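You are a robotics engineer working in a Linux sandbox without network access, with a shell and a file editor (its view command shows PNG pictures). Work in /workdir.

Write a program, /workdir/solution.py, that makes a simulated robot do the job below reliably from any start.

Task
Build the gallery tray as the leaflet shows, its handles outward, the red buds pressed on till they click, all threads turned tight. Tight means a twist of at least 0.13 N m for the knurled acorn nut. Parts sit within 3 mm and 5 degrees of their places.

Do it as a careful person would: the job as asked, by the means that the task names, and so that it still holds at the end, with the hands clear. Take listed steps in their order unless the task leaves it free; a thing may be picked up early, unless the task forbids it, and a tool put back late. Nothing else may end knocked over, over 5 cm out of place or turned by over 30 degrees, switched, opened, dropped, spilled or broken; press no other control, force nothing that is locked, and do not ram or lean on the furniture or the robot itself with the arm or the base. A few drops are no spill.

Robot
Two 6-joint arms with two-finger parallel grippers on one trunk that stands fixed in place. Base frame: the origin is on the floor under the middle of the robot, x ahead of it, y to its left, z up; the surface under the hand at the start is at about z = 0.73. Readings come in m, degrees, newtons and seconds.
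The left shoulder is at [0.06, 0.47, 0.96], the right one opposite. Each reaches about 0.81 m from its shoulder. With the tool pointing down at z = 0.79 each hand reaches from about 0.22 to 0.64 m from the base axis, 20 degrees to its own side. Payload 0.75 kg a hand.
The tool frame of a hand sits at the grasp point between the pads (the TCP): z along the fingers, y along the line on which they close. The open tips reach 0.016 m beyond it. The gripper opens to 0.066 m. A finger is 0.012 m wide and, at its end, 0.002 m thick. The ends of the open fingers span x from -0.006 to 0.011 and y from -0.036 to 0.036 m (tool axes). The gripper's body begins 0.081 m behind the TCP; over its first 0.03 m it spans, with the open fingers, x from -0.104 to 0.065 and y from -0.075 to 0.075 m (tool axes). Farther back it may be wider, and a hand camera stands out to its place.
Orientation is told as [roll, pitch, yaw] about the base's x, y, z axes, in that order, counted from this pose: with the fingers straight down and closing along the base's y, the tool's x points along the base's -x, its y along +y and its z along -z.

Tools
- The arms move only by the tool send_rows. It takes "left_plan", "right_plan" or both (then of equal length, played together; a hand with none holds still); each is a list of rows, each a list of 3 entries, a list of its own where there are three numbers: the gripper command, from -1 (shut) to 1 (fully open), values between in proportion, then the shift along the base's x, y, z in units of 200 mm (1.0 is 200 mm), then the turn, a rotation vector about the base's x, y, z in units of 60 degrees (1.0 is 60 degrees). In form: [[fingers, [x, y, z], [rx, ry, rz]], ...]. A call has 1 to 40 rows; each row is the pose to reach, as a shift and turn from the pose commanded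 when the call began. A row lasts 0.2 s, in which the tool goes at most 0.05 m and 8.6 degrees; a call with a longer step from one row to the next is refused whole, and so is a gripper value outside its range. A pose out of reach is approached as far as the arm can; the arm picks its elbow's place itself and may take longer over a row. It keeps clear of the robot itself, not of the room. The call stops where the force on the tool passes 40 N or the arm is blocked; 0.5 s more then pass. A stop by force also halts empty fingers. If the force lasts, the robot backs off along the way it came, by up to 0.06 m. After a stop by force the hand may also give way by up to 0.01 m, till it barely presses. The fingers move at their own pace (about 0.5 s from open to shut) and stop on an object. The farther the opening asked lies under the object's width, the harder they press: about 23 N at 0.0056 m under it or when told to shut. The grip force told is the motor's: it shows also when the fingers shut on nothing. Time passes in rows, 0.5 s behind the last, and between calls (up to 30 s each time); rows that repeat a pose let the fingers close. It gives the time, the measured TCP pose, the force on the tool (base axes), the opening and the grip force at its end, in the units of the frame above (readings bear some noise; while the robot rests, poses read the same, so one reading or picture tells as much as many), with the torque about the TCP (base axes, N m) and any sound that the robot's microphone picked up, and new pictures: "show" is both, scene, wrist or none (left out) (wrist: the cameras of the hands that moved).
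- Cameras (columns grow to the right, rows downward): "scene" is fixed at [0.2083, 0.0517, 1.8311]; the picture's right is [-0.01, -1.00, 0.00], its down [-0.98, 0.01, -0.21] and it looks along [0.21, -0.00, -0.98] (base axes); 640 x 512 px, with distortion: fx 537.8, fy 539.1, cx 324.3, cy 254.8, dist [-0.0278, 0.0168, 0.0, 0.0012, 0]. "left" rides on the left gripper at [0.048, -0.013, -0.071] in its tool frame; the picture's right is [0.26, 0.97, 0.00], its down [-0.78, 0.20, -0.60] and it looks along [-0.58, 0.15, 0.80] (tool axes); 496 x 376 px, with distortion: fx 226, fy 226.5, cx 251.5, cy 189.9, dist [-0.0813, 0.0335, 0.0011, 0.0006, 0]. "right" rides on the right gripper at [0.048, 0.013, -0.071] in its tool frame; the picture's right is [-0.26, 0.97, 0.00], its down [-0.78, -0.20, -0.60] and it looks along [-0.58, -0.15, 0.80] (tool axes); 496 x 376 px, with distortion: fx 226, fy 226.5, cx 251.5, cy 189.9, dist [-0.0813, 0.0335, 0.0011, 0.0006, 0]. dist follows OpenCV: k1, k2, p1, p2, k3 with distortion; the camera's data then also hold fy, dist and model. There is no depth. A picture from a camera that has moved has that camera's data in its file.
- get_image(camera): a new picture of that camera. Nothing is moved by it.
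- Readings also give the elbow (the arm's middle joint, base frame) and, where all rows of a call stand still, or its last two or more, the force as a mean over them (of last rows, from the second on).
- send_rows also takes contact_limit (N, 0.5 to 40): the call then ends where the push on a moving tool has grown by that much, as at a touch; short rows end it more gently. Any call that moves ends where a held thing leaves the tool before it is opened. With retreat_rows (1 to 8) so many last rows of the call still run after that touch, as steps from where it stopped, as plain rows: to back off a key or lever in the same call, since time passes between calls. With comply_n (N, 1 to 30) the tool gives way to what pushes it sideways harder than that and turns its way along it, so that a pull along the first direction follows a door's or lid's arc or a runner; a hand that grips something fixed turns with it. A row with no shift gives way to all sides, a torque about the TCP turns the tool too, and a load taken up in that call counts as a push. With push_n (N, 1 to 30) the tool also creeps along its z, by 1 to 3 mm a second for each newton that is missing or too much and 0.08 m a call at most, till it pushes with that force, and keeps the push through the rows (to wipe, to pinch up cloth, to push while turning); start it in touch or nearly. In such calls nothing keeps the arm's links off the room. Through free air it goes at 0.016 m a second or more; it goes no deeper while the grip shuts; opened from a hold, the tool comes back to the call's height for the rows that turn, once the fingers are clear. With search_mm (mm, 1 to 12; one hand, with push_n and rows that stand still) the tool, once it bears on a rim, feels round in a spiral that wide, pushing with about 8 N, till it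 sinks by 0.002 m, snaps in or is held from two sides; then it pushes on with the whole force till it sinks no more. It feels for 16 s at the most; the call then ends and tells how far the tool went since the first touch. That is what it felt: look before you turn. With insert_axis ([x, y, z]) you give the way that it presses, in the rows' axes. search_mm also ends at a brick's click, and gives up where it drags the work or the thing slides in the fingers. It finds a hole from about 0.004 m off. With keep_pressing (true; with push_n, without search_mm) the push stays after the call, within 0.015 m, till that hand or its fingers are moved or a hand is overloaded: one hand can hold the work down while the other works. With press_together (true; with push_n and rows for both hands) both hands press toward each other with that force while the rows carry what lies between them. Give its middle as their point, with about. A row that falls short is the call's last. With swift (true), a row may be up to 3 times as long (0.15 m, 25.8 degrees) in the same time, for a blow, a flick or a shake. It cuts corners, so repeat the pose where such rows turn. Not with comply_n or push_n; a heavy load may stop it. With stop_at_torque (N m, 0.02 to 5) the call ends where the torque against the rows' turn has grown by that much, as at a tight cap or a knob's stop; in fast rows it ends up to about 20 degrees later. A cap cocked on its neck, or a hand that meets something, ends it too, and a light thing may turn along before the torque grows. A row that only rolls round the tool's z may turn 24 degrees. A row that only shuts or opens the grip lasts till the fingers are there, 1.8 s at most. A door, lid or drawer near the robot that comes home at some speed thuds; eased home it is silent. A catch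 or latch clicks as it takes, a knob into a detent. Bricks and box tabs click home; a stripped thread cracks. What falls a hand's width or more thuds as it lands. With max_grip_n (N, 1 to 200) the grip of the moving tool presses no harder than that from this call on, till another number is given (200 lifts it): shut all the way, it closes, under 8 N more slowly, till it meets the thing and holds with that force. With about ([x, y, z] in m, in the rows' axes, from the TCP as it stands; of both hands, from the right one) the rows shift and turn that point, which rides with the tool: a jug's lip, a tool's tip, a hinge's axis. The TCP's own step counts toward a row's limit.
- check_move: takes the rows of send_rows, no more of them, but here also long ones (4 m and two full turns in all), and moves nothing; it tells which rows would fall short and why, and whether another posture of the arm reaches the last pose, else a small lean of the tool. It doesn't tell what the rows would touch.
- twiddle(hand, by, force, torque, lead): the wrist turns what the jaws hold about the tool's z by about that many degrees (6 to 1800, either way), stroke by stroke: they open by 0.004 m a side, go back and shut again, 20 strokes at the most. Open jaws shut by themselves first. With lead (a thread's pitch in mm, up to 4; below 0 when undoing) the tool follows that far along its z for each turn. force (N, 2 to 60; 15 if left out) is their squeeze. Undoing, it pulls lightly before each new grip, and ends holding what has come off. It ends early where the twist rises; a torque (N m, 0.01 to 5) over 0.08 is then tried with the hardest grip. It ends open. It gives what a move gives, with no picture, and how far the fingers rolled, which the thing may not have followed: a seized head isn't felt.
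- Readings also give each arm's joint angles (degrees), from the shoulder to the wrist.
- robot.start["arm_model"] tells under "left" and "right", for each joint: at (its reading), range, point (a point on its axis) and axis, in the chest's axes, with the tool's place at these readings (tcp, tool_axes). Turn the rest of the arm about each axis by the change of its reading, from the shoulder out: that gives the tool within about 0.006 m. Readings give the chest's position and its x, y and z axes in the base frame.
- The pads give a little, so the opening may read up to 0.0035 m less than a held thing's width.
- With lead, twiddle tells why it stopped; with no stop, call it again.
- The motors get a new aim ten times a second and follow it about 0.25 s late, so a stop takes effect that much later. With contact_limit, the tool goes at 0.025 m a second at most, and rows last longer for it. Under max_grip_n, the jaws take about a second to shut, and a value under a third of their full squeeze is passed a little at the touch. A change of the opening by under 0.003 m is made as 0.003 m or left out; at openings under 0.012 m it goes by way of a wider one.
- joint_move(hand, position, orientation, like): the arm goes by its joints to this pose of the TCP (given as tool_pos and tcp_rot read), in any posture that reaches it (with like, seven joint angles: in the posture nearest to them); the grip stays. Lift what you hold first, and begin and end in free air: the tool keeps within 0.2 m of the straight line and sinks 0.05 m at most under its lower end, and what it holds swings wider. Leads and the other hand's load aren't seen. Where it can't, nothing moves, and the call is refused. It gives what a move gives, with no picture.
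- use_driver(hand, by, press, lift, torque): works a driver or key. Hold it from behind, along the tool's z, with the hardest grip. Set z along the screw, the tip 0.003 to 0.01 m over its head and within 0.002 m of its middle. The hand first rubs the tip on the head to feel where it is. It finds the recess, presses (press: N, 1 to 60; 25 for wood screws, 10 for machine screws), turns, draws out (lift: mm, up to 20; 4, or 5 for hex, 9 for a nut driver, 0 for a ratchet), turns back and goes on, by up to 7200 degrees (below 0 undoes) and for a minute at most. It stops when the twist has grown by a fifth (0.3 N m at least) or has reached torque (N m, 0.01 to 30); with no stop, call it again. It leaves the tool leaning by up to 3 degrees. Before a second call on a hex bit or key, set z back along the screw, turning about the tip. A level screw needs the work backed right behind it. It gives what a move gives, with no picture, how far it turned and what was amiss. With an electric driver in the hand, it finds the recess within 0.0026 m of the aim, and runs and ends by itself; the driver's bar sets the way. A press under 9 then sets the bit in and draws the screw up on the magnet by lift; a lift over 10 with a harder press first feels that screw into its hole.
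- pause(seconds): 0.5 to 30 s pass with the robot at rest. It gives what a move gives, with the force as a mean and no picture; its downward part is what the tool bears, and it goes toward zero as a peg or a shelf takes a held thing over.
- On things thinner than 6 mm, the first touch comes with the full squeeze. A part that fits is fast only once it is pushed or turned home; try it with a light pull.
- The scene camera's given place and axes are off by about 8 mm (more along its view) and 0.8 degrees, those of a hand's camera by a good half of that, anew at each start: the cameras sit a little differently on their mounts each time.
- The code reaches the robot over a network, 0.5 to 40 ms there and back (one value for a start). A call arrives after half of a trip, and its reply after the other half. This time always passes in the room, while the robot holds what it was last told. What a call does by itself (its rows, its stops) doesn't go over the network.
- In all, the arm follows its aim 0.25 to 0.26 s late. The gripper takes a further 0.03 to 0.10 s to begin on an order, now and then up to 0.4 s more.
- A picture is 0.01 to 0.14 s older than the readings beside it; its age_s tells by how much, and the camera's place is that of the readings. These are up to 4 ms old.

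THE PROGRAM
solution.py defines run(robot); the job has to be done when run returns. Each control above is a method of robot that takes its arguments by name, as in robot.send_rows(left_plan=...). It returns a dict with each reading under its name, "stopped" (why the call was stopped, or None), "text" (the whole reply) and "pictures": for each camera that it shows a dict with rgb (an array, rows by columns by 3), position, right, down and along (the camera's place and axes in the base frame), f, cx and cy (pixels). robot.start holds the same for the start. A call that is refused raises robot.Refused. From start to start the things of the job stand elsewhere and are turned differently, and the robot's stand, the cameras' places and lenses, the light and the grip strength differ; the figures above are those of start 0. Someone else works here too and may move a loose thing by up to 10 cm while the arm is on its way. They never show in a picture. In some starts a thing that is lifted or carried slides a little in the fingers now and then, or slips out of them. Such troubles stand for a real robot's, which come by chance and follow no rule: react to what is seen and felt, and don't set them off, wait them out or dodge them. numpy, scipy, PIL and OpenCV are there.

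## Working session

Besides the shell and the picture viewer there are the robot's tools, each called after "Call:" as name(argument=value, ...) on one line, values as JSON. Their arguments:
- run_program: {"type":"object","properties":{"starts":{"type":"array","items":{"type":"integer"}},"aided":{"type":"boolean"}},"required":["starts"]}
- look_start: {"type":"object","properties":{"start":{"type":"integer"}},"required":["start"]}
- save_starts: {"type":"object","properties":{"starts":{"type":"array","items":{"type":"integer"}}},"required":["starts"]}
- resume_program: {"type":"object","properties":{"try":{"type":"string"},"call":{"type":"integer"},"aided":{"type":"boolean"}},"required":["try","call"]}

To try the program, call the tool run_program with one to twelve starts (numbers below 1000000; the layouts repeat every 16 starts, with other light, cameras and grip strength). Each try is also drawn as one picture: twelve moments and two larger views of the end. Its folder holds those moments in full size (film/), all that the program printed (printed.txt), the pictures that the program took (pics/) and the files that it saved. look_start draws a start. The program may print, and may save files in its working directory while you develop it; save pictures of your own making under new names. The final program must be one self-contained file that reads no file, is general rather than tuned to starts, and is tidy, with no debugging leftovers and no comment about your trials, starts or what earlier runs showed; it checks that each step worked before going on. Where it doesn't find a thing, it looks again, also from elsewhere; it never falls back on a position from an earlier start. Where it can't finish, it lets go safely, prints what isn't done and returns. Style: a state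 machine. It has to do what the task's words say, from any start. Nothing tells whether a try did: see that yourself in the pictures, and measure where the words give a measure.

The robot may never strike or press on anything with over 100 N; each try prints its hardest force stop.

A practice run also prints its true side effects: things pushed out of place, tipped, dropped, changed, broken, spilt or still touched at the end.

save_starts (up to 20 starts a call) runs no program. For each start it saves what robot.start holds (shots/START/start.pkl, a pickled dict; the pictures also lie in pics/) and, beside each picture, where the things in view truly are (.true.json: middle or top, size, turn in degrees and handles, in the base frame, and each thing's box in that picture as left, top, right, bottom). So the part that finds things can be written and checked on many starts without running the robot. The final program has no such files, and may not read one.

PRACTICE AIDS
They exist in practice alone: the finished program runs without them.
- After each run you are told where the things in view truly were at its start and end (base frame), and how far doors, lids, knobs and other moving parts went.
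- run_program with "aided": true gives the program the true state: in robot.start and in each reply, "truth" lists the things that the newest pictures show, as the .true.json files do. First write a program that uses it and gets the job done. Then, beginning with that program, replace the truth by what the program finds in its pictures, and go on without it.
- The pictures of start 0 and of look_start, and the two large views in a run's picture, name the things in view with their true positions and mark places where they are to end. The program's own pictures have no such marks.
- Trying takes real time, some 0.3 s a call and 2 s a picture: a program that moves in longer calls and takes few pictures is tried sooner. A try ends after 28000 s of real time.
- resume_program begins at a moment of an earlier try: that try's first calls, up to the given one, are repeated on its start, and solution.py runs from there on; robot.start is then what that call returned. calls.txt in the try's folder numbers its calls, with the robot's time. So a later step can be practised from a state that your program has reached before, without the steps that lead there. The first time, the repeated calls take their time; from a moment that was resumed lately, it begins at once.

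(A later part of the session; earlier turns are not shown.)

```bash
cd /workdir; cat src/f_plan.py
```

```text
# ---------------------------------------------------------------- planning

Grip = namedtuple('Grip', 'cost R p pad closing width hold entry', defaults=[np.zeros(3)])
TIP = np.array([4.2, 0, 16.2]) * MM
# Large parts: where they are pinched (mm), along which own axis, how wide they are there and the fingers open (mm).
PINCHES = {
    'frame': [((0, 72 * s, 32), 1, 5.2, 22) for s in (1, -1)],
    'plate': [((0, 91.5 * s, 7.6), 1, 2.1, 14) for s in (1, -1)] + [((131.5 * s, 0, 8.5), 0, 2.1, 16) for s in (1, -1)],
    'rail': [((0, 71.8 * s, 1), 1, 14.6, 26) for s in (1, -1)] + [((114.6 * s, 0, 1), 0, 20.4, 32) for s in (1, -1)],
    'handle': [((0, 0, 1.5), 0, 19.2, 25.5)] + [((0, 42 * s, 1.5), 0, 19.2, 28) for s in (1, -1)],
    'handle upside down': [((0, y, 6.5), 0, 19.2, 30) for y in (0, 42, -42)],
    'handle on edge': [((0, y, 4), 2, 8, 18) for y in (0, 42, -42)],
}
# Heavy parts: the least and the most (degrees) by which they droop from the pinch, as the grip is strong or weak.
DROOP = {'frame': (4, 9), 'plate': (13, 23), 'rail': (0, 2)}
# How far the tool leans outward to pinch them, the best first. Leaning, it gets a longer lever on the plate's low rim.
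LEANS = {'frame': (0, 8, 16), 'plate': (14, 20, 6), 'rail': (0, 8, 16)}
# Small parts: the height on their axis that meets this point of the pads (tool axes, mm), to move or to mount them.
MOVING_HOLD = {'baluster': (15, (4.5, 0, 11)), 'nut': (9, (4.5, 0, 11)), 'rosette': (4, (4.2, 0, 13)),
               'bud': (8, (4.5, 0, 11))}
MOUNTING_HOLD = {'baluster': (20, (3, 0, 11)), 'nut': (7, (.5, 0, 11)), 'rosette': (4, (4, 0, 13.3)),
                 'bud': (7, (3, 0, 11))}
# Rolls at which a handle may be let go, with their costs: it then stands, leans on its loop or lies on edge.
RELEASE_ROLLS = {0: 0, 8: .3, -20: .4, -40: .8, 41: 3.5, 85: 4, 115: 4.5, -90: 7}
SKEWS = (0, 22, -22, 44, -44)
RIGHTS_ITSELF = {'baluster': 18, 'nut': 28, 'rosette': 28, 'bud': 24}
# The cost of putting a thing down in the tray's way, on the rail's battens or where the rail is to be handed on.
KEEPING_FREE = {'way': 7, 'battens': 9, 'rail': 2}
# The room wanted by fingers on the plate over the frame, where a stud ends in the finger's hollow back.
ASTRIDE = -12 * MM
STROKE = 164 * DEG
STUD_REACH = .576
LIFTING_REACH = .615
BODY_FACE = np.array([(x, y, -80) for x in (-100, -60, -20, 20, 60) for y in (-70, -25, 25, 70)]
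                     + [(65, y, -59) for y in (-25, 25)]) * MM
MAP_CORNER, MAP_STEP, MAP_SHAPE = np.array([0, -.9]), 3 * MM, (340, 620)


def gripper_gap(points, opening):
    """How far points (tool axes) stay from the fingers and from the gripper's body and camera."""
    if not len(points):
        return 1.
    x, y, z = points.T / MM
    back, out = 16.2 - z, abs(y) - opening / 2 / MM
    fingers = np.max([-back, back - 100, .94 * (-.7 - .364 * back - x), .98 * (x - 9.1 - .19 * back), -out,
                      .92 * (out - 2.05 - .433 * back)], 0)
    body = np.max([z + 81, -104 - x, x - 65, abs(y) - 75], 0)
    camera = np.max([z + 60, abs(x - 50) - 22, abs(y) - 36], 0)
    return min(fingers.min(), body.min() - 4, camera.min() - 4) * MM


def gripper_corners(opening):
    """Eight corners of the fingers, then those of the body and the camera, in the tool's axes."""
    half = opening / 2 / MM
    return np.array([(x, side * y, z) for x, y, z in (
        (-.7, half + 1, 16.2), (9.1, half + 1, 16.2), (-4, half + 6, 7), (11, half + 6, 7), (68, 75, -77),
        (-107, 75, -77), (75, 36, -56)) for side in (1, -1)]) * MM


def pointing(closing, pitch, down=-UP):
    """The tool's axes with the fingers closing along a direction and pitched about it."""
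    z = turn(closing * pitch) @ down
    return np.c_[np.cross(closing, z), closing, z]


def upright(thing):
    return tilt_of(thing.R) < 9 * DEG or thing.kind in ('baluster', 'rosette') and tilt_of(thing.R) > 171 * DEG


def room_for(thing):
    """How far from the tray a part has to lie for the fingers to get at it."""
    return (19 if thing.kind == 'handle' else 6) * MM


def drooped(R, p, pad, degrees):
    """A part's pose after it has drooped from the point where it is pinched."""
    sag = turn(unit(np.cross(UP, p - pad)) * degrees * DEG)
    return sag @ R, pad + sag @ (p - pad)


def cells_of(points):
    cells = np.clip(((points[..., :2] - MAP_CORNER) / MAP_STEP).round().astype('i4'), 0, np.array(MAP_SHAPE) - 1)
    return cells[..., 0], cells[..., 1]


def hull_of(points):
    return cv2.convexHull(np.stack(cells_of(points)[::-1], 1).astype('i4'))


def gap_map(outlines):
    """A function that tells how far points stay, seen from above, from the hulls of these sets of points."""
    free = np.ones(MAP_SHAPE, 'u1')
    for points in outlines:
        cv2.fillConvexPoly(free, hull_of(points), 0)
    gaps = cv2.distanceTransform(free, cv2.DIST_L2, 5) * MAP_STEP
    return lambda points: gaps[cells_of(points)]


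def footprint(kind, step=.02):
    """Points all over a large part's plan."""
    low, high = CLOUDS[kind].min(0), CLOUDS[kind].max(0)
    xs, ys = (np.linspace(low[k], high[k], int((high[k] - low[k]) / step) + 2) for k in (0, 1))
    return np.array([(x, y, 0) for x in xs for y in ys])


class Obstacles:
    """Points on the things that a hand has to keep clear of, and a map of their heights."""

    def __init__(self, clouds, margin=5):
        self.points = np.concatenate(clouds + [np.zeros((0, 3))])
        heights = np.full(MAP_SHAPE, MAT_TOP)
        np.maximum.at(heights, cells_of(self.points), self.points[:, 2])
        self.heights = cv2.dilate(heights, np.ones((2 * margin + 1,) * 2))

    def under_body(self, Rs, ps):
        """For tool poses, how far the gripper's body stays above everything."""
        points = (BODY_FACE @ Rs.transpose(0, 2, 1)) + ps[:, None]
        return (points[..., 2] - self.heights[cells_of(points)]).min(1)


class Planner:
    """Chooses grips, places and viewpoints that are in reach and clear of everything known."""

    def __init__(self, world, builder):
        self.world, self.builder = world, builder
        self.kept_free = {}

    def mat_axes(self):
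        """The mat's axes with x to the robot's right and y away from it."""
        R = rot_z(heading(self.world.mat.R[:, 0]))
        return R if R[0, 1] > 0 else rot_z(np.pi) @ R

    def mat_grid(self, half_length, half_width, step):
        xs, ys = (np.linspace(-half, half, int(2 * half / step) + 1) for half in (half_length, half_width))
        return np.array([(x, y, 0) for x in xs for y in ys]) @ self.mat_axes().T + [*self.world.mat.p[:2], MAT_TOP]

    def span(self, p):
        """The level distance of points from the building arm's shoulder."""
        return np.linalg.norm((p - self.builder.shoulder)[..., :2], axis=-1)

    def haul(self, hand, p):
        """The shift toward its shoulder after which an arm has the strength to lift the frame from p."""
        way = (hand.shoulder - p) * [1, 1, 0]
        return unit(way) * max(norm(way) - LIFTING_REACH, 0)

    def obstacles(self, without=None):
        return Obstacles([t.cloud() for t in self.world.known() if t is not without])

    def neighbours(self, thing):
        """The light parts that lie so near a thing that they may be in the fingers' way."""
        gap_at = gap_map([thing.cloud()])
        return [t for t in self.world.loose(*MIDDLE) if t is not thing and gap_at(t.cloud()).min() < .022]

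    def way_out(self, hand):
        """The shortest level shift after which the held part can be lifted without catching under a large one."""
        (R, p), cloud = hand.pose(), hand.held.cloud()
        large = Obstacles([t.cloud() for t in self.world.known(*LARGE) if t is not hand.held], 2)
        near = large.points[np.linalg.norm(large.points - p, axis=1) < .12]
        least = min(gripper_gap((near - p) @ R, hand.opening), 0) - 1 * MM
        for length, angle in product(range(0, 45, 4), range(0, 360, 30)):
            shift = length * MM * level(angle * DEG)
            if ((large.heights[cells_of(cloud + shift)] < np.maximum(cloud[:, 2], MAT_TOP) + 8 * MM).all()
                    and gripper_gap((near - p - shift) @ R, hand.opening) > least):
                return shift
        return np.zeros(3)

    def way_in(self, hand):
        """Places of the tool by which a light part gets from near the table's edge over the mat while still low."""
        (R, p), inward, obstacles = hand.pose(), self.mat_axes()[:, 1], self.obstacles(hand.held)
        length = min(.08 - BOARD[1] - (hand.held.middle - self.world.mat.p) @ inward, .1)
        load = np.r_[hand.held.cloud(), p + np.r_[gripper_corners(hand.opening), BODY_FACE] @ R.T]
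        for part, lift in product((1, .6), (.02, .045)) if length > .02 else ():
            shifts = lift * UP + np.outer(np.linspace(0, part * length, 10), inward)
            swept, end = load + shifts[:, None], p + shifts[-1]
            if ((swept[..., 2] > obstacles.heights[cells_of(swept)] + 3 * MM).all() and hand.effort(R, end) < .3
                    and self.crowding(R, end, hand.opening, obstacles.points) < .2):
                return [p + shifts[0], end]
        return []

    def crowding(self, R, p, width, points, wanted=6 * MM):
        """The cost of a tool pose for what it comes close to; infinite where it collides."""
        corners = gripper_corners(width) @ R.T + p
        above = corners[:, 2] - (MAT_TOP if wanted == ASTRIDE else self.world.floor_at(corners, 1.5 * MM))
        gap = gripper_gap((points[(abs(points - p) < .17).all(1)] - p) @ R, width)
        if above[8:].min() < 0 or above[:8].min() < -2 * MM or gap < min(wanted - 4 * MM, -3 * MM):
            return np.inf
        x, y, z = ((np.r_[corners, [p - .27 * R[:, 2]]] - self.world.mat.p) @ self.mat_axes()).T
        outside = max((y - BOARD[1] - .04 - .4 * z).max(), 2.4 * (abs(x).max() - BOARD[0] - .115), 0)
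        return (.6 * max(wanted - gap, 0) / (6 * MM) + 2 * (gap < wanted - 5 * MM) + 50 * outside
                + .3 * max(1 - above[8:].min() / .015, 0))

    def off_the_floor(self, grip):
        """The grip, raised a little if the fingertips need that."""
        corners = gripper_corners(grip.width)[:8] @ grip.R.T + grip.p
        lift = np.clip((self.world.floor_at(corners, 1.5 * MM) + .7 * MM - corners[:, 2]).max(), 0, 3 * MM)
        return grip._replace(cost=grip.cost + 100 * lift, p=grip.p + lift * UP)

    def with_entry(self, grip, points):
        """The grip with the level step that the fingers need to come down beside what hangs over the part."""
        points = points[(np.linalg.norm((points - grip.pad)[:, :2], axis=1) < .06) & (points[:, 2] > grip.pad[2] + .01)]
        back, best = -grip.R[:, 2] * [1, 1, 0], grip._replace(cost=np.inf)
        for length in (0, .008, .016, .024, .032) if norm(back) > .2 else (0,):
            entry = length * back / max(norm(back), .2)
            gap = min(gripper_gap((points - grip.p - shift) @ grip.R, opening) for opening in (grip.width, grip.hold)
                      for shift in [0] + [entry + rise * UP for rise in (.01, .02, .03, .04, .05)])
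            cost = grip.cost + 20 * length + 800 * max(-gap, 0)
            if gap > -5 * MM and cost < best.cost:
                best = grip._replace(cost=cost, entry=entry)
            if gap > 0:
                break
        return best

    def small_grips(self, thing, mounting):
        """Grips across a small part's axis. One that lies may also be taken end to end or, at need, askew, so that
        the fingers turn it as they shut."""
        height, pad = (MOUNTING_HOLD if mounting else MOVING_HOLD)[thing.kind]
        across, length = 2 * RADIUS[thing.kind], HEIGHT[thing.kind]
        axis = UP if upright(thing) else thing.R[:, 2]
        at, along = thing.middle + axis * (height * MM - length / 2), level(heading(axis))
        slants = (0,) if mounting else (0, 14, -14, 26, -26, 36, -36, 45, -45)

        def grip(cost, R, at, hold, spare, edge, skew=0):
            tool, width = rot_z(skew * DEG) @ R, hold + spare * MM
            if skew:
                width = np.ptp(thing.cloud() @ tool[:, 1]) + spare * MM
            p = at - tool @ (pad - np.array([edge, 0, 0])) * MM
            return Grip(cost + bool(skew) * (2 + abs(skew) / 30), tool, p, at, R[:, 1], width, hold)

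        if upright(thing) or axis[2] < -.97 and not mounting:
            tools = [(pointing(level(yaw * DEG), pitch * DEG), (pitch / 80) ** 2, 0)
                     for yaw in range(0, 360, 15) for pitch in slants]
        elif mounting:
            return
        else:
            tools = [(turn(along * lean * DEG) @ pointing(side * np.cross(UP, along), pitch * DEG),
                      (pitch / 80) ** 2 + abs(lean) / 14, skew) for side in (1, -1) for pitch in range(-48, 49, 6)
                     for lean, skew in product((0, 16, -16), SKEWS) if not skew or pitch % 12 == 0]
        margins = ((13, 0, 0), (7, 0, .4), (7, 3.5, .8))[:2 if mounting else 3]
        for (R, cost, skew), (spare, edge, dearer) in product(tools, margins):
            if not skew or edge:
                yield grip(cost + dearer, R, at, across, spare, edge, skew)
        if abs(axis[2]) < .65 and thing.kind != 'rosette':
            for side, pitch, skew in product((1, -1), slants, SKEWS):
                for spare, edge, dearer in ((10, 0, 1), (7, 3.5, 1.8))[bool(skew):]:
                    R = pointing(side * along, pitch * DEG)
                    end_to_end = grip(dearer + abs(pitch) / 60, R, thing.middle, length, spare, edge, skew)
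                    yield end_to_end._replace(closing=side * axis)

    def large_grips(self, thing, pinches, leans=(0,)):
        R, p = thing.pose()
        pad = TIP - UP * 5 * MM * (thing.kind in ('frame', 'plate'))
        pitches = (0, 8, -8, 16, -16, 24, -24, 32, -32)[:5 if thing.kind == 'plate' else 9]
        for (place, axis, hold, width), side, pitch, lean in product(pinches, (1, -1), pitches, leans):
            at, closing, down = p + R @ place * MM, side * R[:, axis], R[:, 0 if axis == 2 else 2]
            tool = turn(unit(np.cross(UP, at - p)) * lean * DEG) @ pointing(closing, pitch * DEG,
                                                                            -down * np.sign(down[2]))
            cost = (abs(pitch) / 3 if thing.kind == 'plate' else (pitch / 28) ** 2) + .3 * leans.index(lean)
            cost += 1.8 * (thing.kind == 'handle' and place[1] != 0 or thing.kind == 'rail' and axis == 0)
            lift = UP * 4.9 * MM * abs(np.sin(pitch * DEG))
            yield Grip(cost, tool, at + lift - tool @ pad, at, closing, width * MM, (hold + lean / 8) * MM)

    def loop_grips(self, handle):
        """Grips on the apex or a leg of a handle's loop, which is round, so that the handle may lie at any roll."""
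        R, p = handle.pose()
        sites = [(LOOP_APEX, unit(np.cross(UP, R[:, 1])), 1.5 * upright(handle), 15)]
        sites += [(leg, level(heading(R[:, 1])), 2, 42) for leg in LOOP_LEGS]
        for (site, across, dearer, slant), side in product(sites, (1, -1)):
< truncated lines 270-321 >
...  by_loop = (grip.pad - thing.p) @ thing.R[:, 2] > 10 * MM
                rest = thing.cloud()[(CLOUDS['handle'][:, 2] > 10 * MM) != by_loop]
                cost += 600 * max(2 * MM - gripper_gap((rest - grip.p) @ grip.R, grip.width), 0)
            if cost + least < best[0]:
                if goals:
                    sags = np.subtract(DROOP[thing.kind], LEANS[thing.kind][0]) if thing.kind in DROOP else [0]
                    poses = [drooped(*thing.pose(), grip.pad, degrees) for degrees in sags]
                    cost += max(self.best_goal(hand, grip.R.T @ R, (p - grip.p) @ grip.R, grip.hold, goals, start,
                                               obstacles)[0] for R, p in poses)
                best = (cost, hand, grip) if cost < best[0] else best
        return best if best[0] < np.inf else None

    def best_goal(self, hand, own_R, own_p, hold, goals, start, obstacles):
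        """The cheapest of the goals for a thing held like this: cost, the tool's pose and the goal's index."""
        Rs, ps, costs = goals.tool_poses(own_R, own_p)
        lowest = (Rs[:, 2] @ gripper_corners(hold)[8:].T).min(1) + ps[:, 2]
        costs, best = np.where(lowest > MAT_TOP, costs, np.inf), (np.inf, None, None, None)
        open_ = np.flatnonzero(costs < np.inf)
        costs[open_] += hand.effort(Rs[open_], ps[open_], start)
        open_ = np.flatnonzero(costs < np.inf)
        costs[open_] += hand.effort(Rs[open_], ps[open_] + goals.rise * UP) / 2
        costs[open_] += 150 * np.maximum(4 * MM - obstacles.under_body(Rs[open_], ps[open_]), 0)
        for index in np.argsort(costs)[:40]:
            if costs[index] < best[0]:
                cost = costs[index] + self.crowding(Rs[index], ps[index], hold + goals.spare, obstacles.points,
                                                    goals.gap)
                best = (cost, Rs[index], ps[index], index) if cost < best[0] else best
        return best

    def free_places(self, thing, preference):
        """Goals for putting a thing down on the mat; preference(turn, middles) tells what each costs."""
        small, obstacles, room = thing.kind in RADIUS, self.obstacles(thing), room_for(thing)
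        gap_at = gap_map([t.cloud() for t in self.world.known() if t is not thing])
        kept = [(KEEPING_FREE[name], gap_map([outline])) for name, outline in self.kept_free.items()
                if thing.kind not in ('frame', name)]
        middle = (CLOUDS[thing.kind].min(0) + CLOUDS[thing.kind].max(0)) / 2
        spots, Rs, ps, costs = self.mat_grid(*(BOARD - .018), .02), [], [], []
        for posture, posture_cost in self.postures(thing):
            for yaw in range(0, 360, 15):
                R = rot_z(yaw * DEG) @ posture
                origins = spots - (R @ middle) * [1, 1, 0] - UP * (CLOUDS[thing.kind] @ R[2]).min()
                if small:
                    plan, width, inside = spots[:, None], .014, self.world.inside_mat(spots) - .012
                else:
                    plan, width = origins[:, None] + footprint(thing.kind) @ R.T, 0
                    feet = FEET['frame'] * .9 if thing.kind == 'rail' else FEET[thing.kind]
                    inside = self.world.inside_mat(origins[:, None] + feet @ R.T).min(1) - .006
                gap = gap_at(plan).min(1) - width
                cost = posture_cost + preference(R, spots) + 25 * np.maximum(.03 - gap, 0) + 20 * np.maximum(
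                    .015 - inside, 0) + .3 * np.linalg.norm(spots - thing.p, axis=1)
                for weight, kept_gap_at in kept:
                    kept_gap = kept_gap_at(plan).min(1) - width
                    cost += weight * (kept_gap < room + 2 * MM) + 15 * np.maximum(room + .02 - kept_gap, 0)
                cost += small * 4 * np.maximum(.05 - BOARD[1] - (spots - self.world.mat.p) @ self.mat_axes()[:, 1], 0)
                if small and abs(R[2, 2]) < .3:
                    cost += self.righting_effort(R[:, 2], spots, obstacles)
                good = np.flatnonzero((gap > .007) & (inside > 0))
                ranks = np.unique((np.linspace(0, 1, 45 if small else 150) ** 2 * len(good)).astype(int))[:-1]
                good = good[np.argsort(cost[good])[ranks]]
                Rs.append(np.broadcast_to(R, (len(good), 3, 3)))
                ps.append(origins[good])
                costs.append(cost[good])
        return Goals(*map(np.concatenate, (Rs, ps, costs)), spare=(6 if thing.kind == 'handle' else 10) * MM)

    def postures(self, thing):
        """The ways up in which a thing may be put down, with their costs; a small part may lean toward the hand."""
        if thing.kind == 'handle' and not upright(thing):
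            return [(self.mat_axes() @ rot_y(roll * DEG), cost) for roll, cost in RELEASE_ROLLS.items()
                    if rot_y(roll * DEG)[2] @ thing.R[2] > -.2]
        if thing.kind not in RADIUS:
            return [(self.mat_axes(), 0.)]
        axis, approach = thing.R[:, 2], thing.parent.R[:, 2] if thing.parent else -UP
        postures = []
        for end in (axis, -axis) if thing.kind in ('baluster', 'rosette') else (axis,):
            righting = swing(end, UP)
            relief = turn_of(swing(righting @ approach, -UP))
            tilts = [tilt for tilt in np.linspace(0, RIGHTS_ITSELF[thing.kind], 4) if tilt * DEG <= norm(relief) < 2.8]
            postures += [(turn(unit(relief) * tilt * DEG) @ righting @ thing.R, tilt / 30) for tilt in tilts]
        if thing.kind != 'rosette' and abs(axis @ approach) < .9:
            lying = swing(axis, level(heading(axis if abs(axis[2]) < .7 else -approach * axis[2])))
            postures.append((lying @ thing.R, 2.5))
        elif thing.kind != 'rosette' and axis[2] < -.9:
            postures += [(swing(axis, unit(level(yaw * DEG) - .9 * UP)) @ thing.R, 2.5) for yaw in range(0, 360, 45)]
        return postures

    def righting_effort(self, axis, spots, obstacles):
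        """The cost of taking a part that lies at these spots from beyond its tip, so as to stand it up."""
        costs = []
        for side in (1, -1):
            R = pointing(side * unit(np.cross(UP, axis)), side * 40 * DEG)
            ps = spots + 9 * MM * UP - R @ TIP * .7
            room = obstacles.under_body(np.broadcast_to(R, (len(ps), 3, 3)), ps)
            costs.append(self.builder.effort(R, ps) + 150 * np.maximum(6 * MM - room, 0))
        return np.minimum(np.min(costs, 0), 3)

    def handy(self, kind):
        """The preference for places from which the building arm can go on with a part."""
        def preference(R, middles):
            if kind == 'rail':
                span = np.minimum(*(self.span(middles + side * .072 * R[:, 1]) for side in (1, -1)))
            else:
                span = self.span(middles)
            return 8 * np.maximum(span - .5, 0) + 25 * np.maximum(span - .565, 0) + 5 * np.maximum(.33 - span, 0)

        return preference

    def seat_goals(self, frame, seats):
        """Goals for mounting a part on one of these seats. A nut's lets the wrist make a whole stroke."""
        Rs, ps, owners = [], [], []
        for seat in seats:
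            p = frame.p + frame.R @ seat.p
            turns = [frame.R @ R for R in seat.turns]
            if seat.kind in RADIUS:
                turns = [frame.R @ rot_z(yaw * DEG) @ DOWN for yaw in range(0, 360, 15)]
            if seat.kind == 'nut':
                turns = [turns[0] @ rot_z(self.builder.solve(turns[0], p)[5] - STROKE + 8 * DEG)]
            Rs, ps, owners = Rs + turns, ps + [p] * len(turns), owners + [seat] * len(turns)
        goals = Goals(Rs, ps, [seat.failures for seat in owners], seat.top - seat.p[2] + .03, 6 * MM,
                      ASTRIDE if seat.kind == 'plate' else 1 * MM, seat.kind in RADIUS)
        goals.seats = owners
        return goals

    def plate_effort(self, R, p):
        """The cost of lowering the plate, pinched squarely, on to a frame with these axes at these places."""
        costs = []
        for out, side in product((R[:, 1], -R[:, 1]), (1, -1)):
            tools = [turn(np.cross(UP, out) * degrees * DEG) @ pointing(side * out, 0) for degrees in DROOP['plate']]
            efforts = [sum(self.builder.effort(tool, p + out * .0915 + z * UP - tool @ TIP) for z in (.025, .115))
                       for tool in tools]
            costs.append(np.maximum(*efforts))
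        return np.min(costs, 0)

    def stud_span(self, R, p):
        return self.span(p[..., None, :] + np.c_[STUDS, np.zeros(6)] * MM @ R.T).max(-1)

    def footing(self, R, p):
        return self.world.inside_mat(p[..., None, :] + FEET['frame'] @ R.T).min(-1)

    def takes_plate(self, frame):
        """Whether the frame stands on the bare mat, along it, where the plate can be lowered on to it."""
        R, p = frame.pose()
        rail_gap = gap_map([t.cloud() for t in self.world.loose('rail')])(p + footprint('plate') @ R.T).min()
        plate_gap = gap_map([t.cloud() for t in self.world.loose('plate') if t.p[2] < MAT_TOP + 5 * MM])(frame.cloud())
        return (self.footing(R, p) > 0 and abs(R[:, 0] @ self.mat_axes()[:, 0]) > .92 and tilt_of(R) < 3.5 * DEG
                and self.plate_effort(R, p) < .55 and rail_gap > 4 * MM and plate_gap.min() > 0)

    def blockers(self, way):
        hull = hull_of(way)
        return [t for t in self.world.loose('handle', *RADIUS) if room_for(t) / MAP_STEP > -max(
            cv2.pointPolygonTest(hull, (float(y), float(x)), True) for (y, x), in hull_of(t.cloud()))]

    def way(self, *poses):
        """The outline that the plate, with the fingers at its ends, sweeps between these poses."""
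        outline = np.array([(x * a, y * b, 0) for x, y in ((137, 97), (158, 15)) for a in (1, -1) for b in (1, -1)])
        return np.concatenate([p + outline * MM @ R.T for R, p in poses])

    def staging_place(self, frame):
        """Where the frame is to take the plate."""
        if self.takes_plate(frame):
            return frame.pose()
        R, spots = self.mat_axes(), self.mat_grid(*(BOARD - .02), .02)
        gap = gap_map([t.cloud() for t in self.world.loose('plate', 'rail')])(spots[:, None] + footprint('plate') @ R.T)
        costs = 2 * self.plate_effort(R, spots) + 3 * self.stud_span(R, spots) + 40 * np.maximum(.012 - gap.min(1), 0)
        costs[(self.footing(R, spots) < 8 * MM) | (gap.min(1) <= 0)] = np.inf
        best = min(np.argsort(costs)[:40], key=lambda k: costs[k] + .35 * len(self.blockers(self.way((R, spots[k])))))
        return R, spots[best]

    def workable(self, frame):
        return self.stud_span(*frame.pose()) < STUD_REACH and self.footing(*frame.pose()) > 0

    def building_place(self, start):
        """Where the tray is to be built: on the mat, with every stud in easy reach, and little in the way there."""
        R, spots = self.mat_axes(), self.mat_grid(*(BOARD - .02), .01)
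        spans = self.stud_span(R, spots)
        costs = (15 * np.maximum(spans - .535, 0) + 100 * np.maximum(spans - .562, 0)
                 + 6 * abs((spots - start[1]) @ R[:, 1]) + 60 * np.maximum(.022 - self.footing(R, spots), 0))
        best = min(np.argsort(costs)[:50],
                   key=lambda k: costs[k] + .3 * len(self.blockers(self.way(start, (R, spots[k])))))
        return R, spots[best]

    def relay_place(self, tray):
        """The outline of the place where the right hand is to lay the rail for the left one."""
        R, spots, plan = self.mat_axes(), self.mat_grid(*(BOARD - [.115, .075]), .015), footprint('rail')
        gap_at = gap_map([self.way(tray), self.kept_free.get('battens', tray[1][None])])
        gap = gap_at(spots[:, None] + plan @ R.T).min(1)
        stretch = self.span((spots + .115 * R[:, 0]) * [1, -1, 1])
        costs = self.handy('rail')(R, spots) + 10 * np.maximum(stretch - .56, 0) + 60 * np.maximum(.025 - gap, 0)
        outlines = {k: spots[k] + plan * 1.1 @ R.T for k in np.argsort(costs)[:40]}
        return outlines[min(outlines, key=lambda k: costs[k] + .3 * len(self.blockers(outlines[k])))]

    def viewpoint(self, hand, target, distance, lowest, sight=-UP, keep_off=np.zeros((0, 3))):
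        """A tool pose that shows the target clear of the fingers, as nearly along sight as may be; or None."""
        Rs = np.array([rot_z(yaw * DEG) @ rot_y(-pitch * DEG) @ DOWN for yaw in range(0, 360, 15)
                       for pitch in (-25, -12, 0, 12, 25, 38)])
        sights = Rs @ unit(np.array([-.25, .05 * -hand.sign, .96]))
        ps = target - sights * distance - Rs @ hand.camera.own_p
        ps[:, 2] = np.maximum(ps[:, 2], lowest - (Rs[:, 2] @ gripper_corners(WIDE_OPEN).T).min(1))
        costs = hand.effort(Rs, ps, hand.joints) + 1.2 * np.linalg.norm(sights - sight, axis=1)
        costs[abs((ps - self.world.mat.p) @ self.mat_axes()[:, 0]) > BOARD[0]] = np.inf
        for index in np.argsort(costs)[:60]:
            R, p = Rs[index], ps[index]
            if costs[index] < np.inf and gripper_gap((keep_off - p) @ R, WIDE_OPEN) > .04 and self.crowding(
                    R, p, WIDE_OPEN, keep_off[:0]) < .5:
                return R, p
        return None


class Goals:
    """Poses at which a carried thing may end, with their costs. rise is how far above them it must get too,
    spare how much wider the fingers open there, gap the room that they should have."""

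    def __init__(self, Rs, ps, costs, rise=.1, spare=10 * MM, gap=6 * MM, of_tool=False):
        self.Rs, self.ps, self.costs = np.array(Rs), np.array(ps), np.array(costs, float)
        self.rise, self.spare, self.gap, self.of_tool = rise, spare, gap, of_tool
        self.least = self.costs.min(initial=np.inf)

    def tool_poses(self, own_R, own_p):
        Rs = self.Rs if self.of_tool else self.Rs @ own_R.T
        return Rs, self.ps - Rs @ own_p, self.costs


class Seat:
    """The place of one part on the frame (its axes, mm), with the part's own holes and the studs' height there."""

    def __init__(self, kind, at, height, turns=(0,), holes=((0, 0),)):
        self.kind, self.p, self.turns = kind, np.array([*at, height]) * MM, [rot_z(a * DEG) for a in turns]
        self.holes = np.c_[holes, np.zeros(len(holes))] * MM
        self.top = (75.6 if at in MIDDLE_STUDS else 78) * MM
        self.part, self.fast, self.failures = None, kind not in ('nut', 'bud'), 0
        self.unchecked, self.turned, self.firm_strokes, self.empty_grips, self.presses = False, 0., 0, 0, 0

    @property
    def done(self):
        return bool(self.part) and self.fast


def tray_seats():
    return ([Seat('plate', (0, 0), 22, (0, 180), STUDS)] + [Seat('baluster', at, 24.2) for at in STUDS]
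            + [Seat('rail', (0, 0), 54, (0, 180), STUDS)]
            + [Seat('handle', (x, 0), 62, (yaw,), ((0, 45), (0, -45))) for x, yaw in ((112, 0), (-112, 180))]
            + [Seat('nut', at, 70) for at in CORNER_STUDS] + [Seat('rosette', at, 62) for at in MIDDLE_STUDS]
            + [Seat('bud', at, 70) for at in MIDDLE_STUDS])
```

```bash
cd /workdir; cat tt; ls mk/23; sed -n 1,400p mk/23/trace.txt | cut -c1-220 | grep -n "" | sed -n 95,200p
```

```text
#!/bin/bash
./trc runs/$1 $2 $3 ${4:-150} | grep -v " find \|free_h\|let_go\| pick \|go r\| search" | sed 's/  */ /g; s/\[ /[/g; s/ q \[.*//; s/; the commanded.*//'
ck
rows.pkl
trace.txt
95:  54   80.4     go l 3 [495.8 342.4 783.7] miss [-0.2  0.3 -0.5] [0.  0.1 0. ]  op14.0 Fz0 q [ 18  30 105  -8  34 113]
96:  55   80.4     look l 55 plat:1.00/316 | 
97:  56   82.0     go l 1 [495.8 342.4 763.7] miss [-0.2  0.3 -0.3] [0. 0. 0.]  op14.0 Fz0 q [ 18  33 105  -9  31 114]
98:  57   82.9     line_up 0.1 [-0.  -0.1  0. ] h5.3
99:  58   84.2     sink 757.2 miss -0.2 off [-0.8  0.1 -1.7] op14.0 Fz0
100:  59   84.9     fingers [] -> 4.8
101:  60   87.6   go l 1 [494.3 342.5 807.6] miss [ 0.  -0.4  0.7] [-0.1 -0.1  0. ]  op5.8 Fz0 q [ 19  26 108 -11  32 116]
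102:  61   87.6   look l 61 plat*:1.00/333/s17 | plate[-0.2  0.3  0.4]t2/2
103:  61   87.6 mount [[seat-plate[0 0]]]
104:  61   87.6   engage []
105:  62   90.2     go l 1 [494.3 342.2 872.7] miss [ 0.3 -0.1  0.3] [-0.  -0.  -0.1]  op6.4 Fz0 q [ 19  18 105  -9  42 113]
106:  63   94.9     go l 2 [495.9  49.2 862.6] miss [-0.1  0.3 -1.4] [0.1 0.1 0. ]  op6.4 Fz0 q [ 48  51  50 -16  69 142]
107:  63   94.9     post_watcher []
108:  64   99.2       go r 1 [ 586.3 -151.   985.5] miss [-0.2  0.4 -0.6] [-0.   0.   0.1]  op66.0 Fz0 q [ 21  49  35  34  83 -75]
109:  65   99.2     look l 65 fram:0.77/106 plat*:1.00/365 | frame[-0.4  0.2  0.2]t0/0 plate[-0.5  0.1  0.1]t4/4
110:  66   99.2     look r 66 fram:0.98/167 plat:0.98/380 | frame[-0.4  0.2  0.2]t0/0 plate[-0.5  0.1  0.3]t3/4
111:  67  100.9     go l 1 [495.3  49.3 854.1] miss [0.1 0.1 0.5] [ 0. -0. -0.]  op6.4 Fz0 q [ 49  49  55 -20  64 145]
112:  68  100.9     look l 68 fram:0.91/105 plat*:1.00/368 | frame[-0.4  0.2  0.2]t0/0 plate[-0.5  0.1  0.2]t0/0
113:  69  100.9     look r 69 fram:0.97/162 plat:0.97/384 | frame[-0.4  0.2  0.2]t0/0 plate[-0.5  0.1  0.3]t0/0
114:  70  102.6     go l 1 [495.2  49.3 846.1] miss [-0.1  0.2 -1.2] [ 0.1  0.1 -0. ]  op6.4 Fz0 q [ 49  50  56 -20  63 145]
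115:  71  102.6     look l 71 fram:0.94/110 plat*:1.00/368 | frame[-0.4  0.2  0.2]t0/0 plate[-0.5  0.1  0.3]t0/0
116:  72  102.6     look r 72 fram:0.98/135 plat:0.97/391 | frame[-0.4  0.2  0.2]t0/0 plate[-0.5  0.2  0.3]t0/0
117:  73  104.1     go l 1 [495.2  49.2 841.2] miss [-0.1  0.1 -0.7] [0. 0. 0.]  op6.4 Fz0 q [ 49  50  56 -20  62 146]
118:  74  104.1     look l 74 fram:0.95/110 plat*:1.00/368 | frame[-0.4  0.2  0.2]t0/0 plate[-0.5  0.1  0.3]t0/0
119:  75  104.1     look r 75 fram:0.99/122 plat:0.98/388 | frame[-0.4  0.2  0.2]t0/0 plate[-0.5  0.1  0.3]t0/0
120:  75  104.1     slip_on [0]
121:  76  105.6       go l 1 [495.2  49.3 839.2] miss [-0.2 -0.  -0.6] [-0.   0.1  0.1]  op6.4 Fz0 q [ 49  50  56 -20  62 146]
122:  77  106.5       line_up 0.6 [0.4 0.4 0. ] h4.2
123:  78  106.5       MOCK on [0.7 0.7 0.7 0.7 0.7 0.7]
124:  78  108.2       sink 825.2 miss -0.4 off [-1.1  2.1 -9.9] op6.4 Fz0
125:  79  108.2       look l 79 fram:1.00/28 plat*:1.00/353 | frame[-0.4  0.2  0.2]t0/0 plate[-0.4  0.1  0.3]t1/1
126:  80  108.2       look r 80 fram:0.99/117 plat:1.00/355 | frame[-0.4  0.2  0.2]t0/0 plate[-0.4  0.1  0.3]t1/1
127:  80  108.2     slip_on -> True
128:  80  108.2   engage -> True
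129:  80  108.2 push_home []
130:  81  110.1   go l 1 [495.2  49.3 813.8] miss [-0.1 -0.1 -0.3] [ 0.  0. -0.] T op6.4 Fz0 q [ 49  52  57 -21  59 147]
131:  82  111.4   go l 1 [495.2  49.3 803.2] miss [-0.2 -0.  -0.4] [ 0.1  0.  -0.1] T op6.4 Fz0 q [ 49  53  58 -21  58 148]
132:  83  112.7   go l 1 [495.2  49.3 792.7] miss [-0.2  0.  -0.3] [ 0.  0. -0.] T op6.4 Fz0 q [ 49  54  58 -21  56 148]
133:  84  114.0   go l 1 [495.2  49.3 782.1] miss [-0.2 -0.  -0.4] [ 0.1  0.  -0. ] T op6.4 Fz0 q [ 49  55  58 -22  55 149]
134:  85  115.1   go l 1 [495.2  49.3 775.6] miss [-0.1 -0.1  2.8] [-0.   0.   0.1] T op6.4 Fz0 q [ 49  56  58 -22  55 149]
135:  85  115.1 let_go [left,0.006,0.06]
136:  86  115.8   fingers [0.01241] -> 12.4
137:  87  117.5   go l 1 [495.   49.2 835.4] miss [ 0.2 -0.3  1.4] [-0.1 -0.1  0. ]  op12.4 Fz0 q [ 49  50  56 -20  61 146]
138:  88  117.5 look l 88 fram:1.00/160 plat:0.99/332 | frame[-0.4  0.2  0.2]t0/0
139:  89  117.5 look r 89 fram:0.99/133 plat:0.99/260 | frame[-0.4  0.2  0.2]t0/0
140:  89  117.5 attach [plate@[590  45 762],seat-plate[0 0]]
141:  89  117.5 ===== draw
142:  89  117.5 drag [plate@[590  45 762],[524.3 352.3 740. ]]
143:  89  117.5   grasp [plate@[590  45 762],[left]]
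144:  90  122.2     go r 1 [ 310. -380.  950.] miss [-0.3 -0.2  0.2] [ 0. -0. -0.]  op66.0 Fz0 q [ 20 -13 126  -1  68  15]
145:  91  127.9     go l 3 [594.2 181.8 805.2] miss [-0.2  0.3 -1.1] [0.1 0.1 0. ]  op16.0 Fz0 q [19 58 50 31 67  6]
146:  92  127.9     look l 92 plat:0.99/352 fram:1.00/162 rail:0.90/11 | frame[-0.4  0.2  0.2]t0/0
147:  93  129.5     go l 1 [594.2 181.9 785.3] miss [ 0.   0.2 -0.6] [ 0.1 -0.  -0. ]  op16.0 Fz0 q [19 60 50 32 65  5]
148:  94  130.4     line_up 0.6 [-0.2 -0.5  0. ] h4.6
149:  95  131.7     sink 778.8 miss -0.5 off [-0.8 -0.3 -2. ] op16.0 Fz0
150:  96  132.4     fingers [] -> 1.9
151:  97  133.1     fingers [0.016] -> 16.0
152:  98  134.2     go l 1 [594.2 181.9 785.3] miss [0.4 0.1 1. ] [-0.  -0.1 -0. ] T op16.0 Fz0 q [19 60 50 32 65  5]
153:  98  134.2     SETBACK the fingers did not close on the plate
154:  98  134.2 free_hands []
155:  98  134.2   let_go [left,0.007,0.07]
156:  99  134.9     fingers [0.023] -> 23.0
157: 100  136.8     go l 1 [594.6 182.  856.3] miss [ 0.2 -0.   1.2] [-0.1 -0.1  0.1]  op23.0 Fz0 q [19 54 47 30 72  9]
158: 100  136.8 ===== draw
159: 100  136.8 drag [plate@[590  45 762],[524.3 352.3 740. ]]
160: 100  136.8   grasp [plate@[590  45 762],[left]]
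161: 102  145.0     go l 3 [585.8 179.2 806.4] miss [-0.5 -0.1 -0.9] [ 0.   0.1 -0. ]  op16.0 Fz0 q [  24   60   42   14   74 -161]
162: 103  145.0     look l 103 plat:0.99/302 fram:1.00/189 rail:0.95/19 | frame[-0.4  0.2  0.2]t0/0
163: 104  146.6     go l 1 [585.9 179.2 786.4] miss [-0.2  0.1 -0.7] [-0.   0.1  0. ]  op16.0 Fz0 q [  24   61   43   15   72 -162]
164: 105  147.5     line_up 0.1 [0.  0.1 0. ] h4.5
165: 106  148.6     sink 779.9 miss -0.4 off [-0.5  0.4 -1.9] op16.0 Fz0
166: 107  149.3     fingers [] -> 2.1
167: 107  149.3   SETBACK a pose is out of reach
168: 107  149.3 free_hands []
169: 107  149.3   let_go [left,0.007,0.07]
170: 108  150.0     fingers [0.009057] -> 9.1
171: 109  151.9     go l 1 [585.4 179.6 849.5] miss [ 0.3 -0.1  1.4] [-0.1 -0.1  0. ]  op9.1 Fz0 q [  24   57   39   14   80 -159]
172: 109  151.9 ===== draw
173: 109  151.9 drag [plate@[590  45 762],[524.3 352.3 740. ]]
174: 109  151.9   grasp [plate@[590  45 762],[left]]
175: 110  153.2     go l 1 [585.9 179.2 806.4] miss [-0.2  0.2 -1. ] [ 0.1  0.1 -0.1]  op16.0 Fz0 q [  24   60   42   14   74 -161]
176: 111  153.2     look l 111 plat:0.99/303 fram:1.00/189 rail:0.93/19 | frame[-0.4  0.2  0.2]t0/0
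177: 112  154.8     go l 1 [585.8 179.2 786.4] miss [-0.1  0.1 -0.6] [-0.   0.1  0. ]  op16.0 Fz0 q [  24   61   43   15   72 -162]
178: 113  155.7     line_up 0.2 [0.  0.2 0. ] h4.6
179: 114  157.0     sink 779.9 miss -0.5 off [-0.4  0.5 -2. ] op16.0 Fz0
180: 115  157.7     fingers [] -> 2.1
181: 115  157.7   SETBACK a pose is out of reach
182: 115  157.7 free_hands []
183: 115  157.7   let_go [left,0.007,0.07]
184: 116  158.4     fingers [0.009061] -> 9.1
185: 117  160.3     go l 1 [585.4 179.6 849.4] miss [ 0.3 -0.2  1.4] [-0.1 -0.1  0. ]  op9.1 Fz0 q [  24   57   39   14   80 -159]
186: 117  160.3 ===== draw
187: 117  160.3 drag [plate@[590  45 762],[524.3 352.3 740. ]]
188: 117  160.3   grasp [plate@[590  45 762],[left]]
189: 119  168.5     go l 3 [594.3 181.9 805.3] miss [-0.1  0.4 -0.9] [ 0.   0.1 -0. ]  op16.0 Fz0 q [19 58 50 31 67  6]
190: 120  168.5     look l 120 plat:0.98/352 fram:1.00/163 rail:0.90/11 | frame[-0.4  0.2  0.2]t0/0
191: 121  170.1     go l 1 [594.2 181.9 785.3] miss [-0.3 -0.1 -0.6] [ 0.  0. -0.]  op16.0 Fz0 q [19 60 50 32 65  5]
192: 122  171.0     line_up 0.3 [0.3 0.1 0. ] h4.4
193: 123  172.1     sink 778.8 miss -0.2 off [-0.3  0.3 -1.7] op16.0 Fz0
194: 124  172.8     fingers [] -> 1.9
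195: 125  173.5     fingers [0.016] -> 16.0
196: 126  174.6     go l 1 [594.2 181.9 785.3] miss [ 0.3 -0.3  1.3] [-0.  -0.1 -0. ] T op16.0 Fz0 q [19 60 50 32 65  5]
197: 126  174.6     SETBACK the fingers did not close on the plate
198: 126  174.6 free_hands []
199: 126  174.6   let_go [left,0.007,0.07]
200: 127  175.3     fingers [0.023] -> 23.0
```

```bash
cd /workdir; diff -r src_049 src | head -250
```

```text
diff -r src_049/b_models.py src/b_models.py
108c108
< LOOP_APEX = (34.6, 0, 27.5)
---
> LOOP_APEX, LOOP_LEGS = (34.6, 0, 27.5), [(14, 25.9, 14), (14, -25.9, 14)]
diff -r src_049/e_arm.py src/e_arm.py
155a156,159
>         self.listen(reply)
> 
>     def listen(self, reply):
>         self.clicks += 'snap' in reply.get('text', '')
175c179
<         self.aim, self.clicks = aim, self.clicks + ('snap' in reply['text'])
---
>         self.aim = aim
336a341,349
> 
>     def comes_free(self):
>         """Pulls up lightly; if the tool is held back, goes down again and tells so."""
>         R, p = self.pose()
>         self.go((R, p + 12 * MM * UP, .008), touching=True)
>         free = self.p[2] > p[2] + 5.5 * MM
>         if not free:
>             self.go((R, p, .008), touching=True)
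>         return free
diff -r src_049/f_plan.py src/f_plan.py
17c17
< DROOP = {'frame': (4, 9), 'plate': (9, 23), 'rail': (0, 2)}
---
> DROOP = {'frame': (4, 9), 'plate': (13, 23), 'rail': (0, 2)}
19c19
< LEANS = {'frame': (0, 8, 16), 'plate': (10, 18, 0), 'rail': (0, 8, 16)}
---
> LEANS = {'frame': (0, 8, 16), 'plate': (14, 20, 6), 'rail': (0, 8, 16)}
259c259
<             cost = (pitch / (12 if thing.kind == 'plate' else 28)) ** 2 + .3 * leans.index(lean)
---
>             cost = (abs(pitch) / 3 if thing.kind == 'plate' else (pitch / 28) ** 2) + .3 * leans.index(lean)
265c265
<         """Grips on the apex of a handle's loop, which is round, so that the handle may lie at any roll."""
---
>         """Grips on the apex or a leg of a handle's loop, which is round, so that the handle may lie at any roll."""
267,272c267,276
<         at, across = p + R @ LOOP_APEX * MM, unit(np.cross(UP, R[:, 1]))
<         depth = np.clip(at[2] - self.world.floor_at(at) - 1 * MM, 3.5 * MM, 8 * MM)
<         for side, pitch, lean in product((1, -1), (0, 15, -15), (0, 12, -12, 24, -24)[:5 if depth > 7 * MM else 3]):
<             tool = turn(np.cross(across, UP) * lean * DEG) @ pointing(side * across, pitch * DEG)
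<             cost = 1.5 * upright(handle) + (pitch / 20) ** 2 + (lean / 20) ** 2
<             yield Grip(cost, tool, at - tool @ (TIP - depth * UP), at, tool[:, 1], 19 * MM, 8.5 * MM)
---
>         sites = [(LOOP_APEX, unit(np.cross(UP, R[:, 1])), 1.5 * upright(handle), 15)]
>         sites += [(leg, level(heading(R[:, 1])), 2, 42) for leg in LOOP_LEGS]
>         for (site, across, dearer, slant), side in product(sites, (1, -1)):
>             at = p + R @ site * MM
>             depth = np.clip(at[2] - self.world.floor_at(at) - 1 * MM, 3.5 * MM, 8 * MM)
>             for pitch, lean in product(np.linspace(-slant, slant, 2 * (slant // 14) + 1),
>                                        (0, 12, -12, 24, -24)[:5 if depth > 7 * MM else 3]):
>                 tool = turn(np.cross(across, UP) * lean * DEG) @ pointing(side * across, pitch * DEG)
>                 cost = dearer + (pitch / slant) ** 2 * .6 + (lean / 20) ** 2
>                 yield Grip(cost, tool, at - tool @ (TIP - depth * UP), at, tool[:, 1], 19 * MM, 8.5 * MM)
440c444
<         """The cost of lowering the plate on to a frame with these axes at these places."""
---
>         """The cost of lowering the plate, pinched squarely, on to a frame with these axes at these places."""
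442,448c446,450
<         for out in (R[:, 1], -R[:, 1]):
<             for closing, pitch in product((out, -out), (0, 8, -8, 16, -16)):
<                 tools = [turn(np.cross(UP, out) * degrees * DEG) @ pointing(closing, pitch * DEG)
<                          for degrees in DROOP['plate']]
<                 efforts = [sum(self.builder.effort(tool, p + out * .0915 + z * UP - tool @ TIP) for z in (.025, .115))
<                            for tool in tools]
<                 costs.append(np.maximum(*efforts) + (pitch / 30) ** 2)
---
>         for out, side in product((R[:, 1], -R[:, 1]), (1, -1)):
>             tools = [turn(np.cross(UP, out) * degrees * DEG) @ pointing(side * out, 0) for degrees in DROOP['plate']]
>             efforts = [sum(self.builder.effort(tool, p + out * .0915 + z * UP - tool @ TIP) for z in (.025, .115))
>                        for tool in tools]
>             costs.append(np.maximum(*efforts))
548c550
<         self.unchecked, self.turned, self.firm_strokes, self.empty_grips = False, 0., 0, 0
---
>         self.unchecked, self.turned, self.firm_strokes, self.empty_grips, self.presses = False, 0., 0, 0, 0
diff -r src_049/g_work.py src/g_work.py
33c33,35
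<         picture = self.robot.get_image(camera=hand.side)['pictures'][hand.side]
---
>         reply = self.robot.get_image(camera=hand.side)
>         picture = reply['pictures'][hand.side]
>         hand.listen(reply)
226c228
<         if hand.p[2] > height + 1.2 * MM or thing.kind == 'plate':
---
>         if hand.p[2] > height + 1.2 * MM:
409c411
<                 if thing and not hand.caught:
---
>                 if thing and not hand.caught and (thing.kind not in ('nut', 'bud') or hand.comes_free()):
497c499,502
<             if (self.feel_in if self.seat.kind in ('nut', 'bud') else self.slip_on)(attempt):
---
>             if self.seat.kind in ('nut', 'bud'):
>                 if self.feel_in(attempt) or not self.hand.comes_free():
>                     return True
>             elif self.slip_on(attempt):
499c504,505
<             self.hand.go((self.hand.R, self.hand.p + .012 * UP, .008), touching=True)
---
>             else:
>                 self.hand.go((self.hand.R, self.hand.p + .012 * UP, .008), touching=True)
diff -r src_049/h_job.py src/h_job.py
23a24
>         self.pressed = None
145a147,149
>         if self.pressed and self.pressed.part and self.hand.clicks:
>             self.pressed.fast = True
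>         self.pressed, self.hand.clicks = None, 0
154,156c158
<         if seat.part:
<             (self.tighten if kind == 'nut' else self.press_on_top)(seat)
<         else:
---
>         if not seat.part:
157a160,163
>         elif kind == 'nut':
>             self.tighten(seat)
>         else:
>             (self.press_on_top if seat.presses < 3 else self.pull_at)(seat)
220c226
<         seat.part, seat.fast, seat.empty_grips = None, seat.kind not in ('nut', 'bud'), 0
---
>         seat.part, seat.fast, seat.empty_grips, seat.presses = None, seat.kind not in ('nut', 'bud'), 0, 0
230d235
<         hand.clicks = 0
238c243
<                 seat.fast = self.press_till_click((14, 20))
---
>                 self.press_till_click(seat, (14, 20))
251c256,258
<     def press_till_click(self, depths):
---
>     def press_till_click(self, seat, depths):
>         """The click may also come as the fingers leave, so it is the next step that takes note of it."""
>         self.pressed = seat
255d261
<         return self.hand.clicks > 0
334c340
<         """Presses a bud that stands on its stud with the shut fingers till it clicks."""
---
>         """Presses a bud that stands on its stud till it clicks, with its point between the fingertips."""
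340a347
>         self.pressed, seat.presses = seat, seat.presses + 1
342c349
<         hand.set_grip(None)
---
>         hand.set_grip(5 * MM)
345,347c352,353
<         hand.clicks, seat.failures = 0, seat.failures + 1
<         hand.sink(p[2] - 6 * MM)
<         seat.fast = self.press_till_click((14, 22, 30))
---
>         hand.sink(p[2] - 8 * MM)
>         self.press_till_click(seat, (14, 20, 25))
349c355,366
<         hand.set_grip(.03)
---
>         self.leave(seat)
> 
>     def pull_at(self, seat):
>         """Tries a bud that gives no click by a light pull: it is fast already, or it comes off to be put on anew."""
>         bud, hand, _ = self.worker.grasp(seat.part, [self.hand], lambda t: self.planner.grips(t, True), lambda t: None)
>         before = hand.p
>         if hand.comes_free():
>             hand.held, hand.taken_from, hand.picked_at = bud, bud.pose(), (hand.R, before)
>             bud.put(bud.R, bud.p + hand.p - before, doubt(1, 1, 3, 3), hand)
>             seat.part, seat.presses = None, 0
>             raise Setback('the bud came off its stud')
>         seat.fast = True
```

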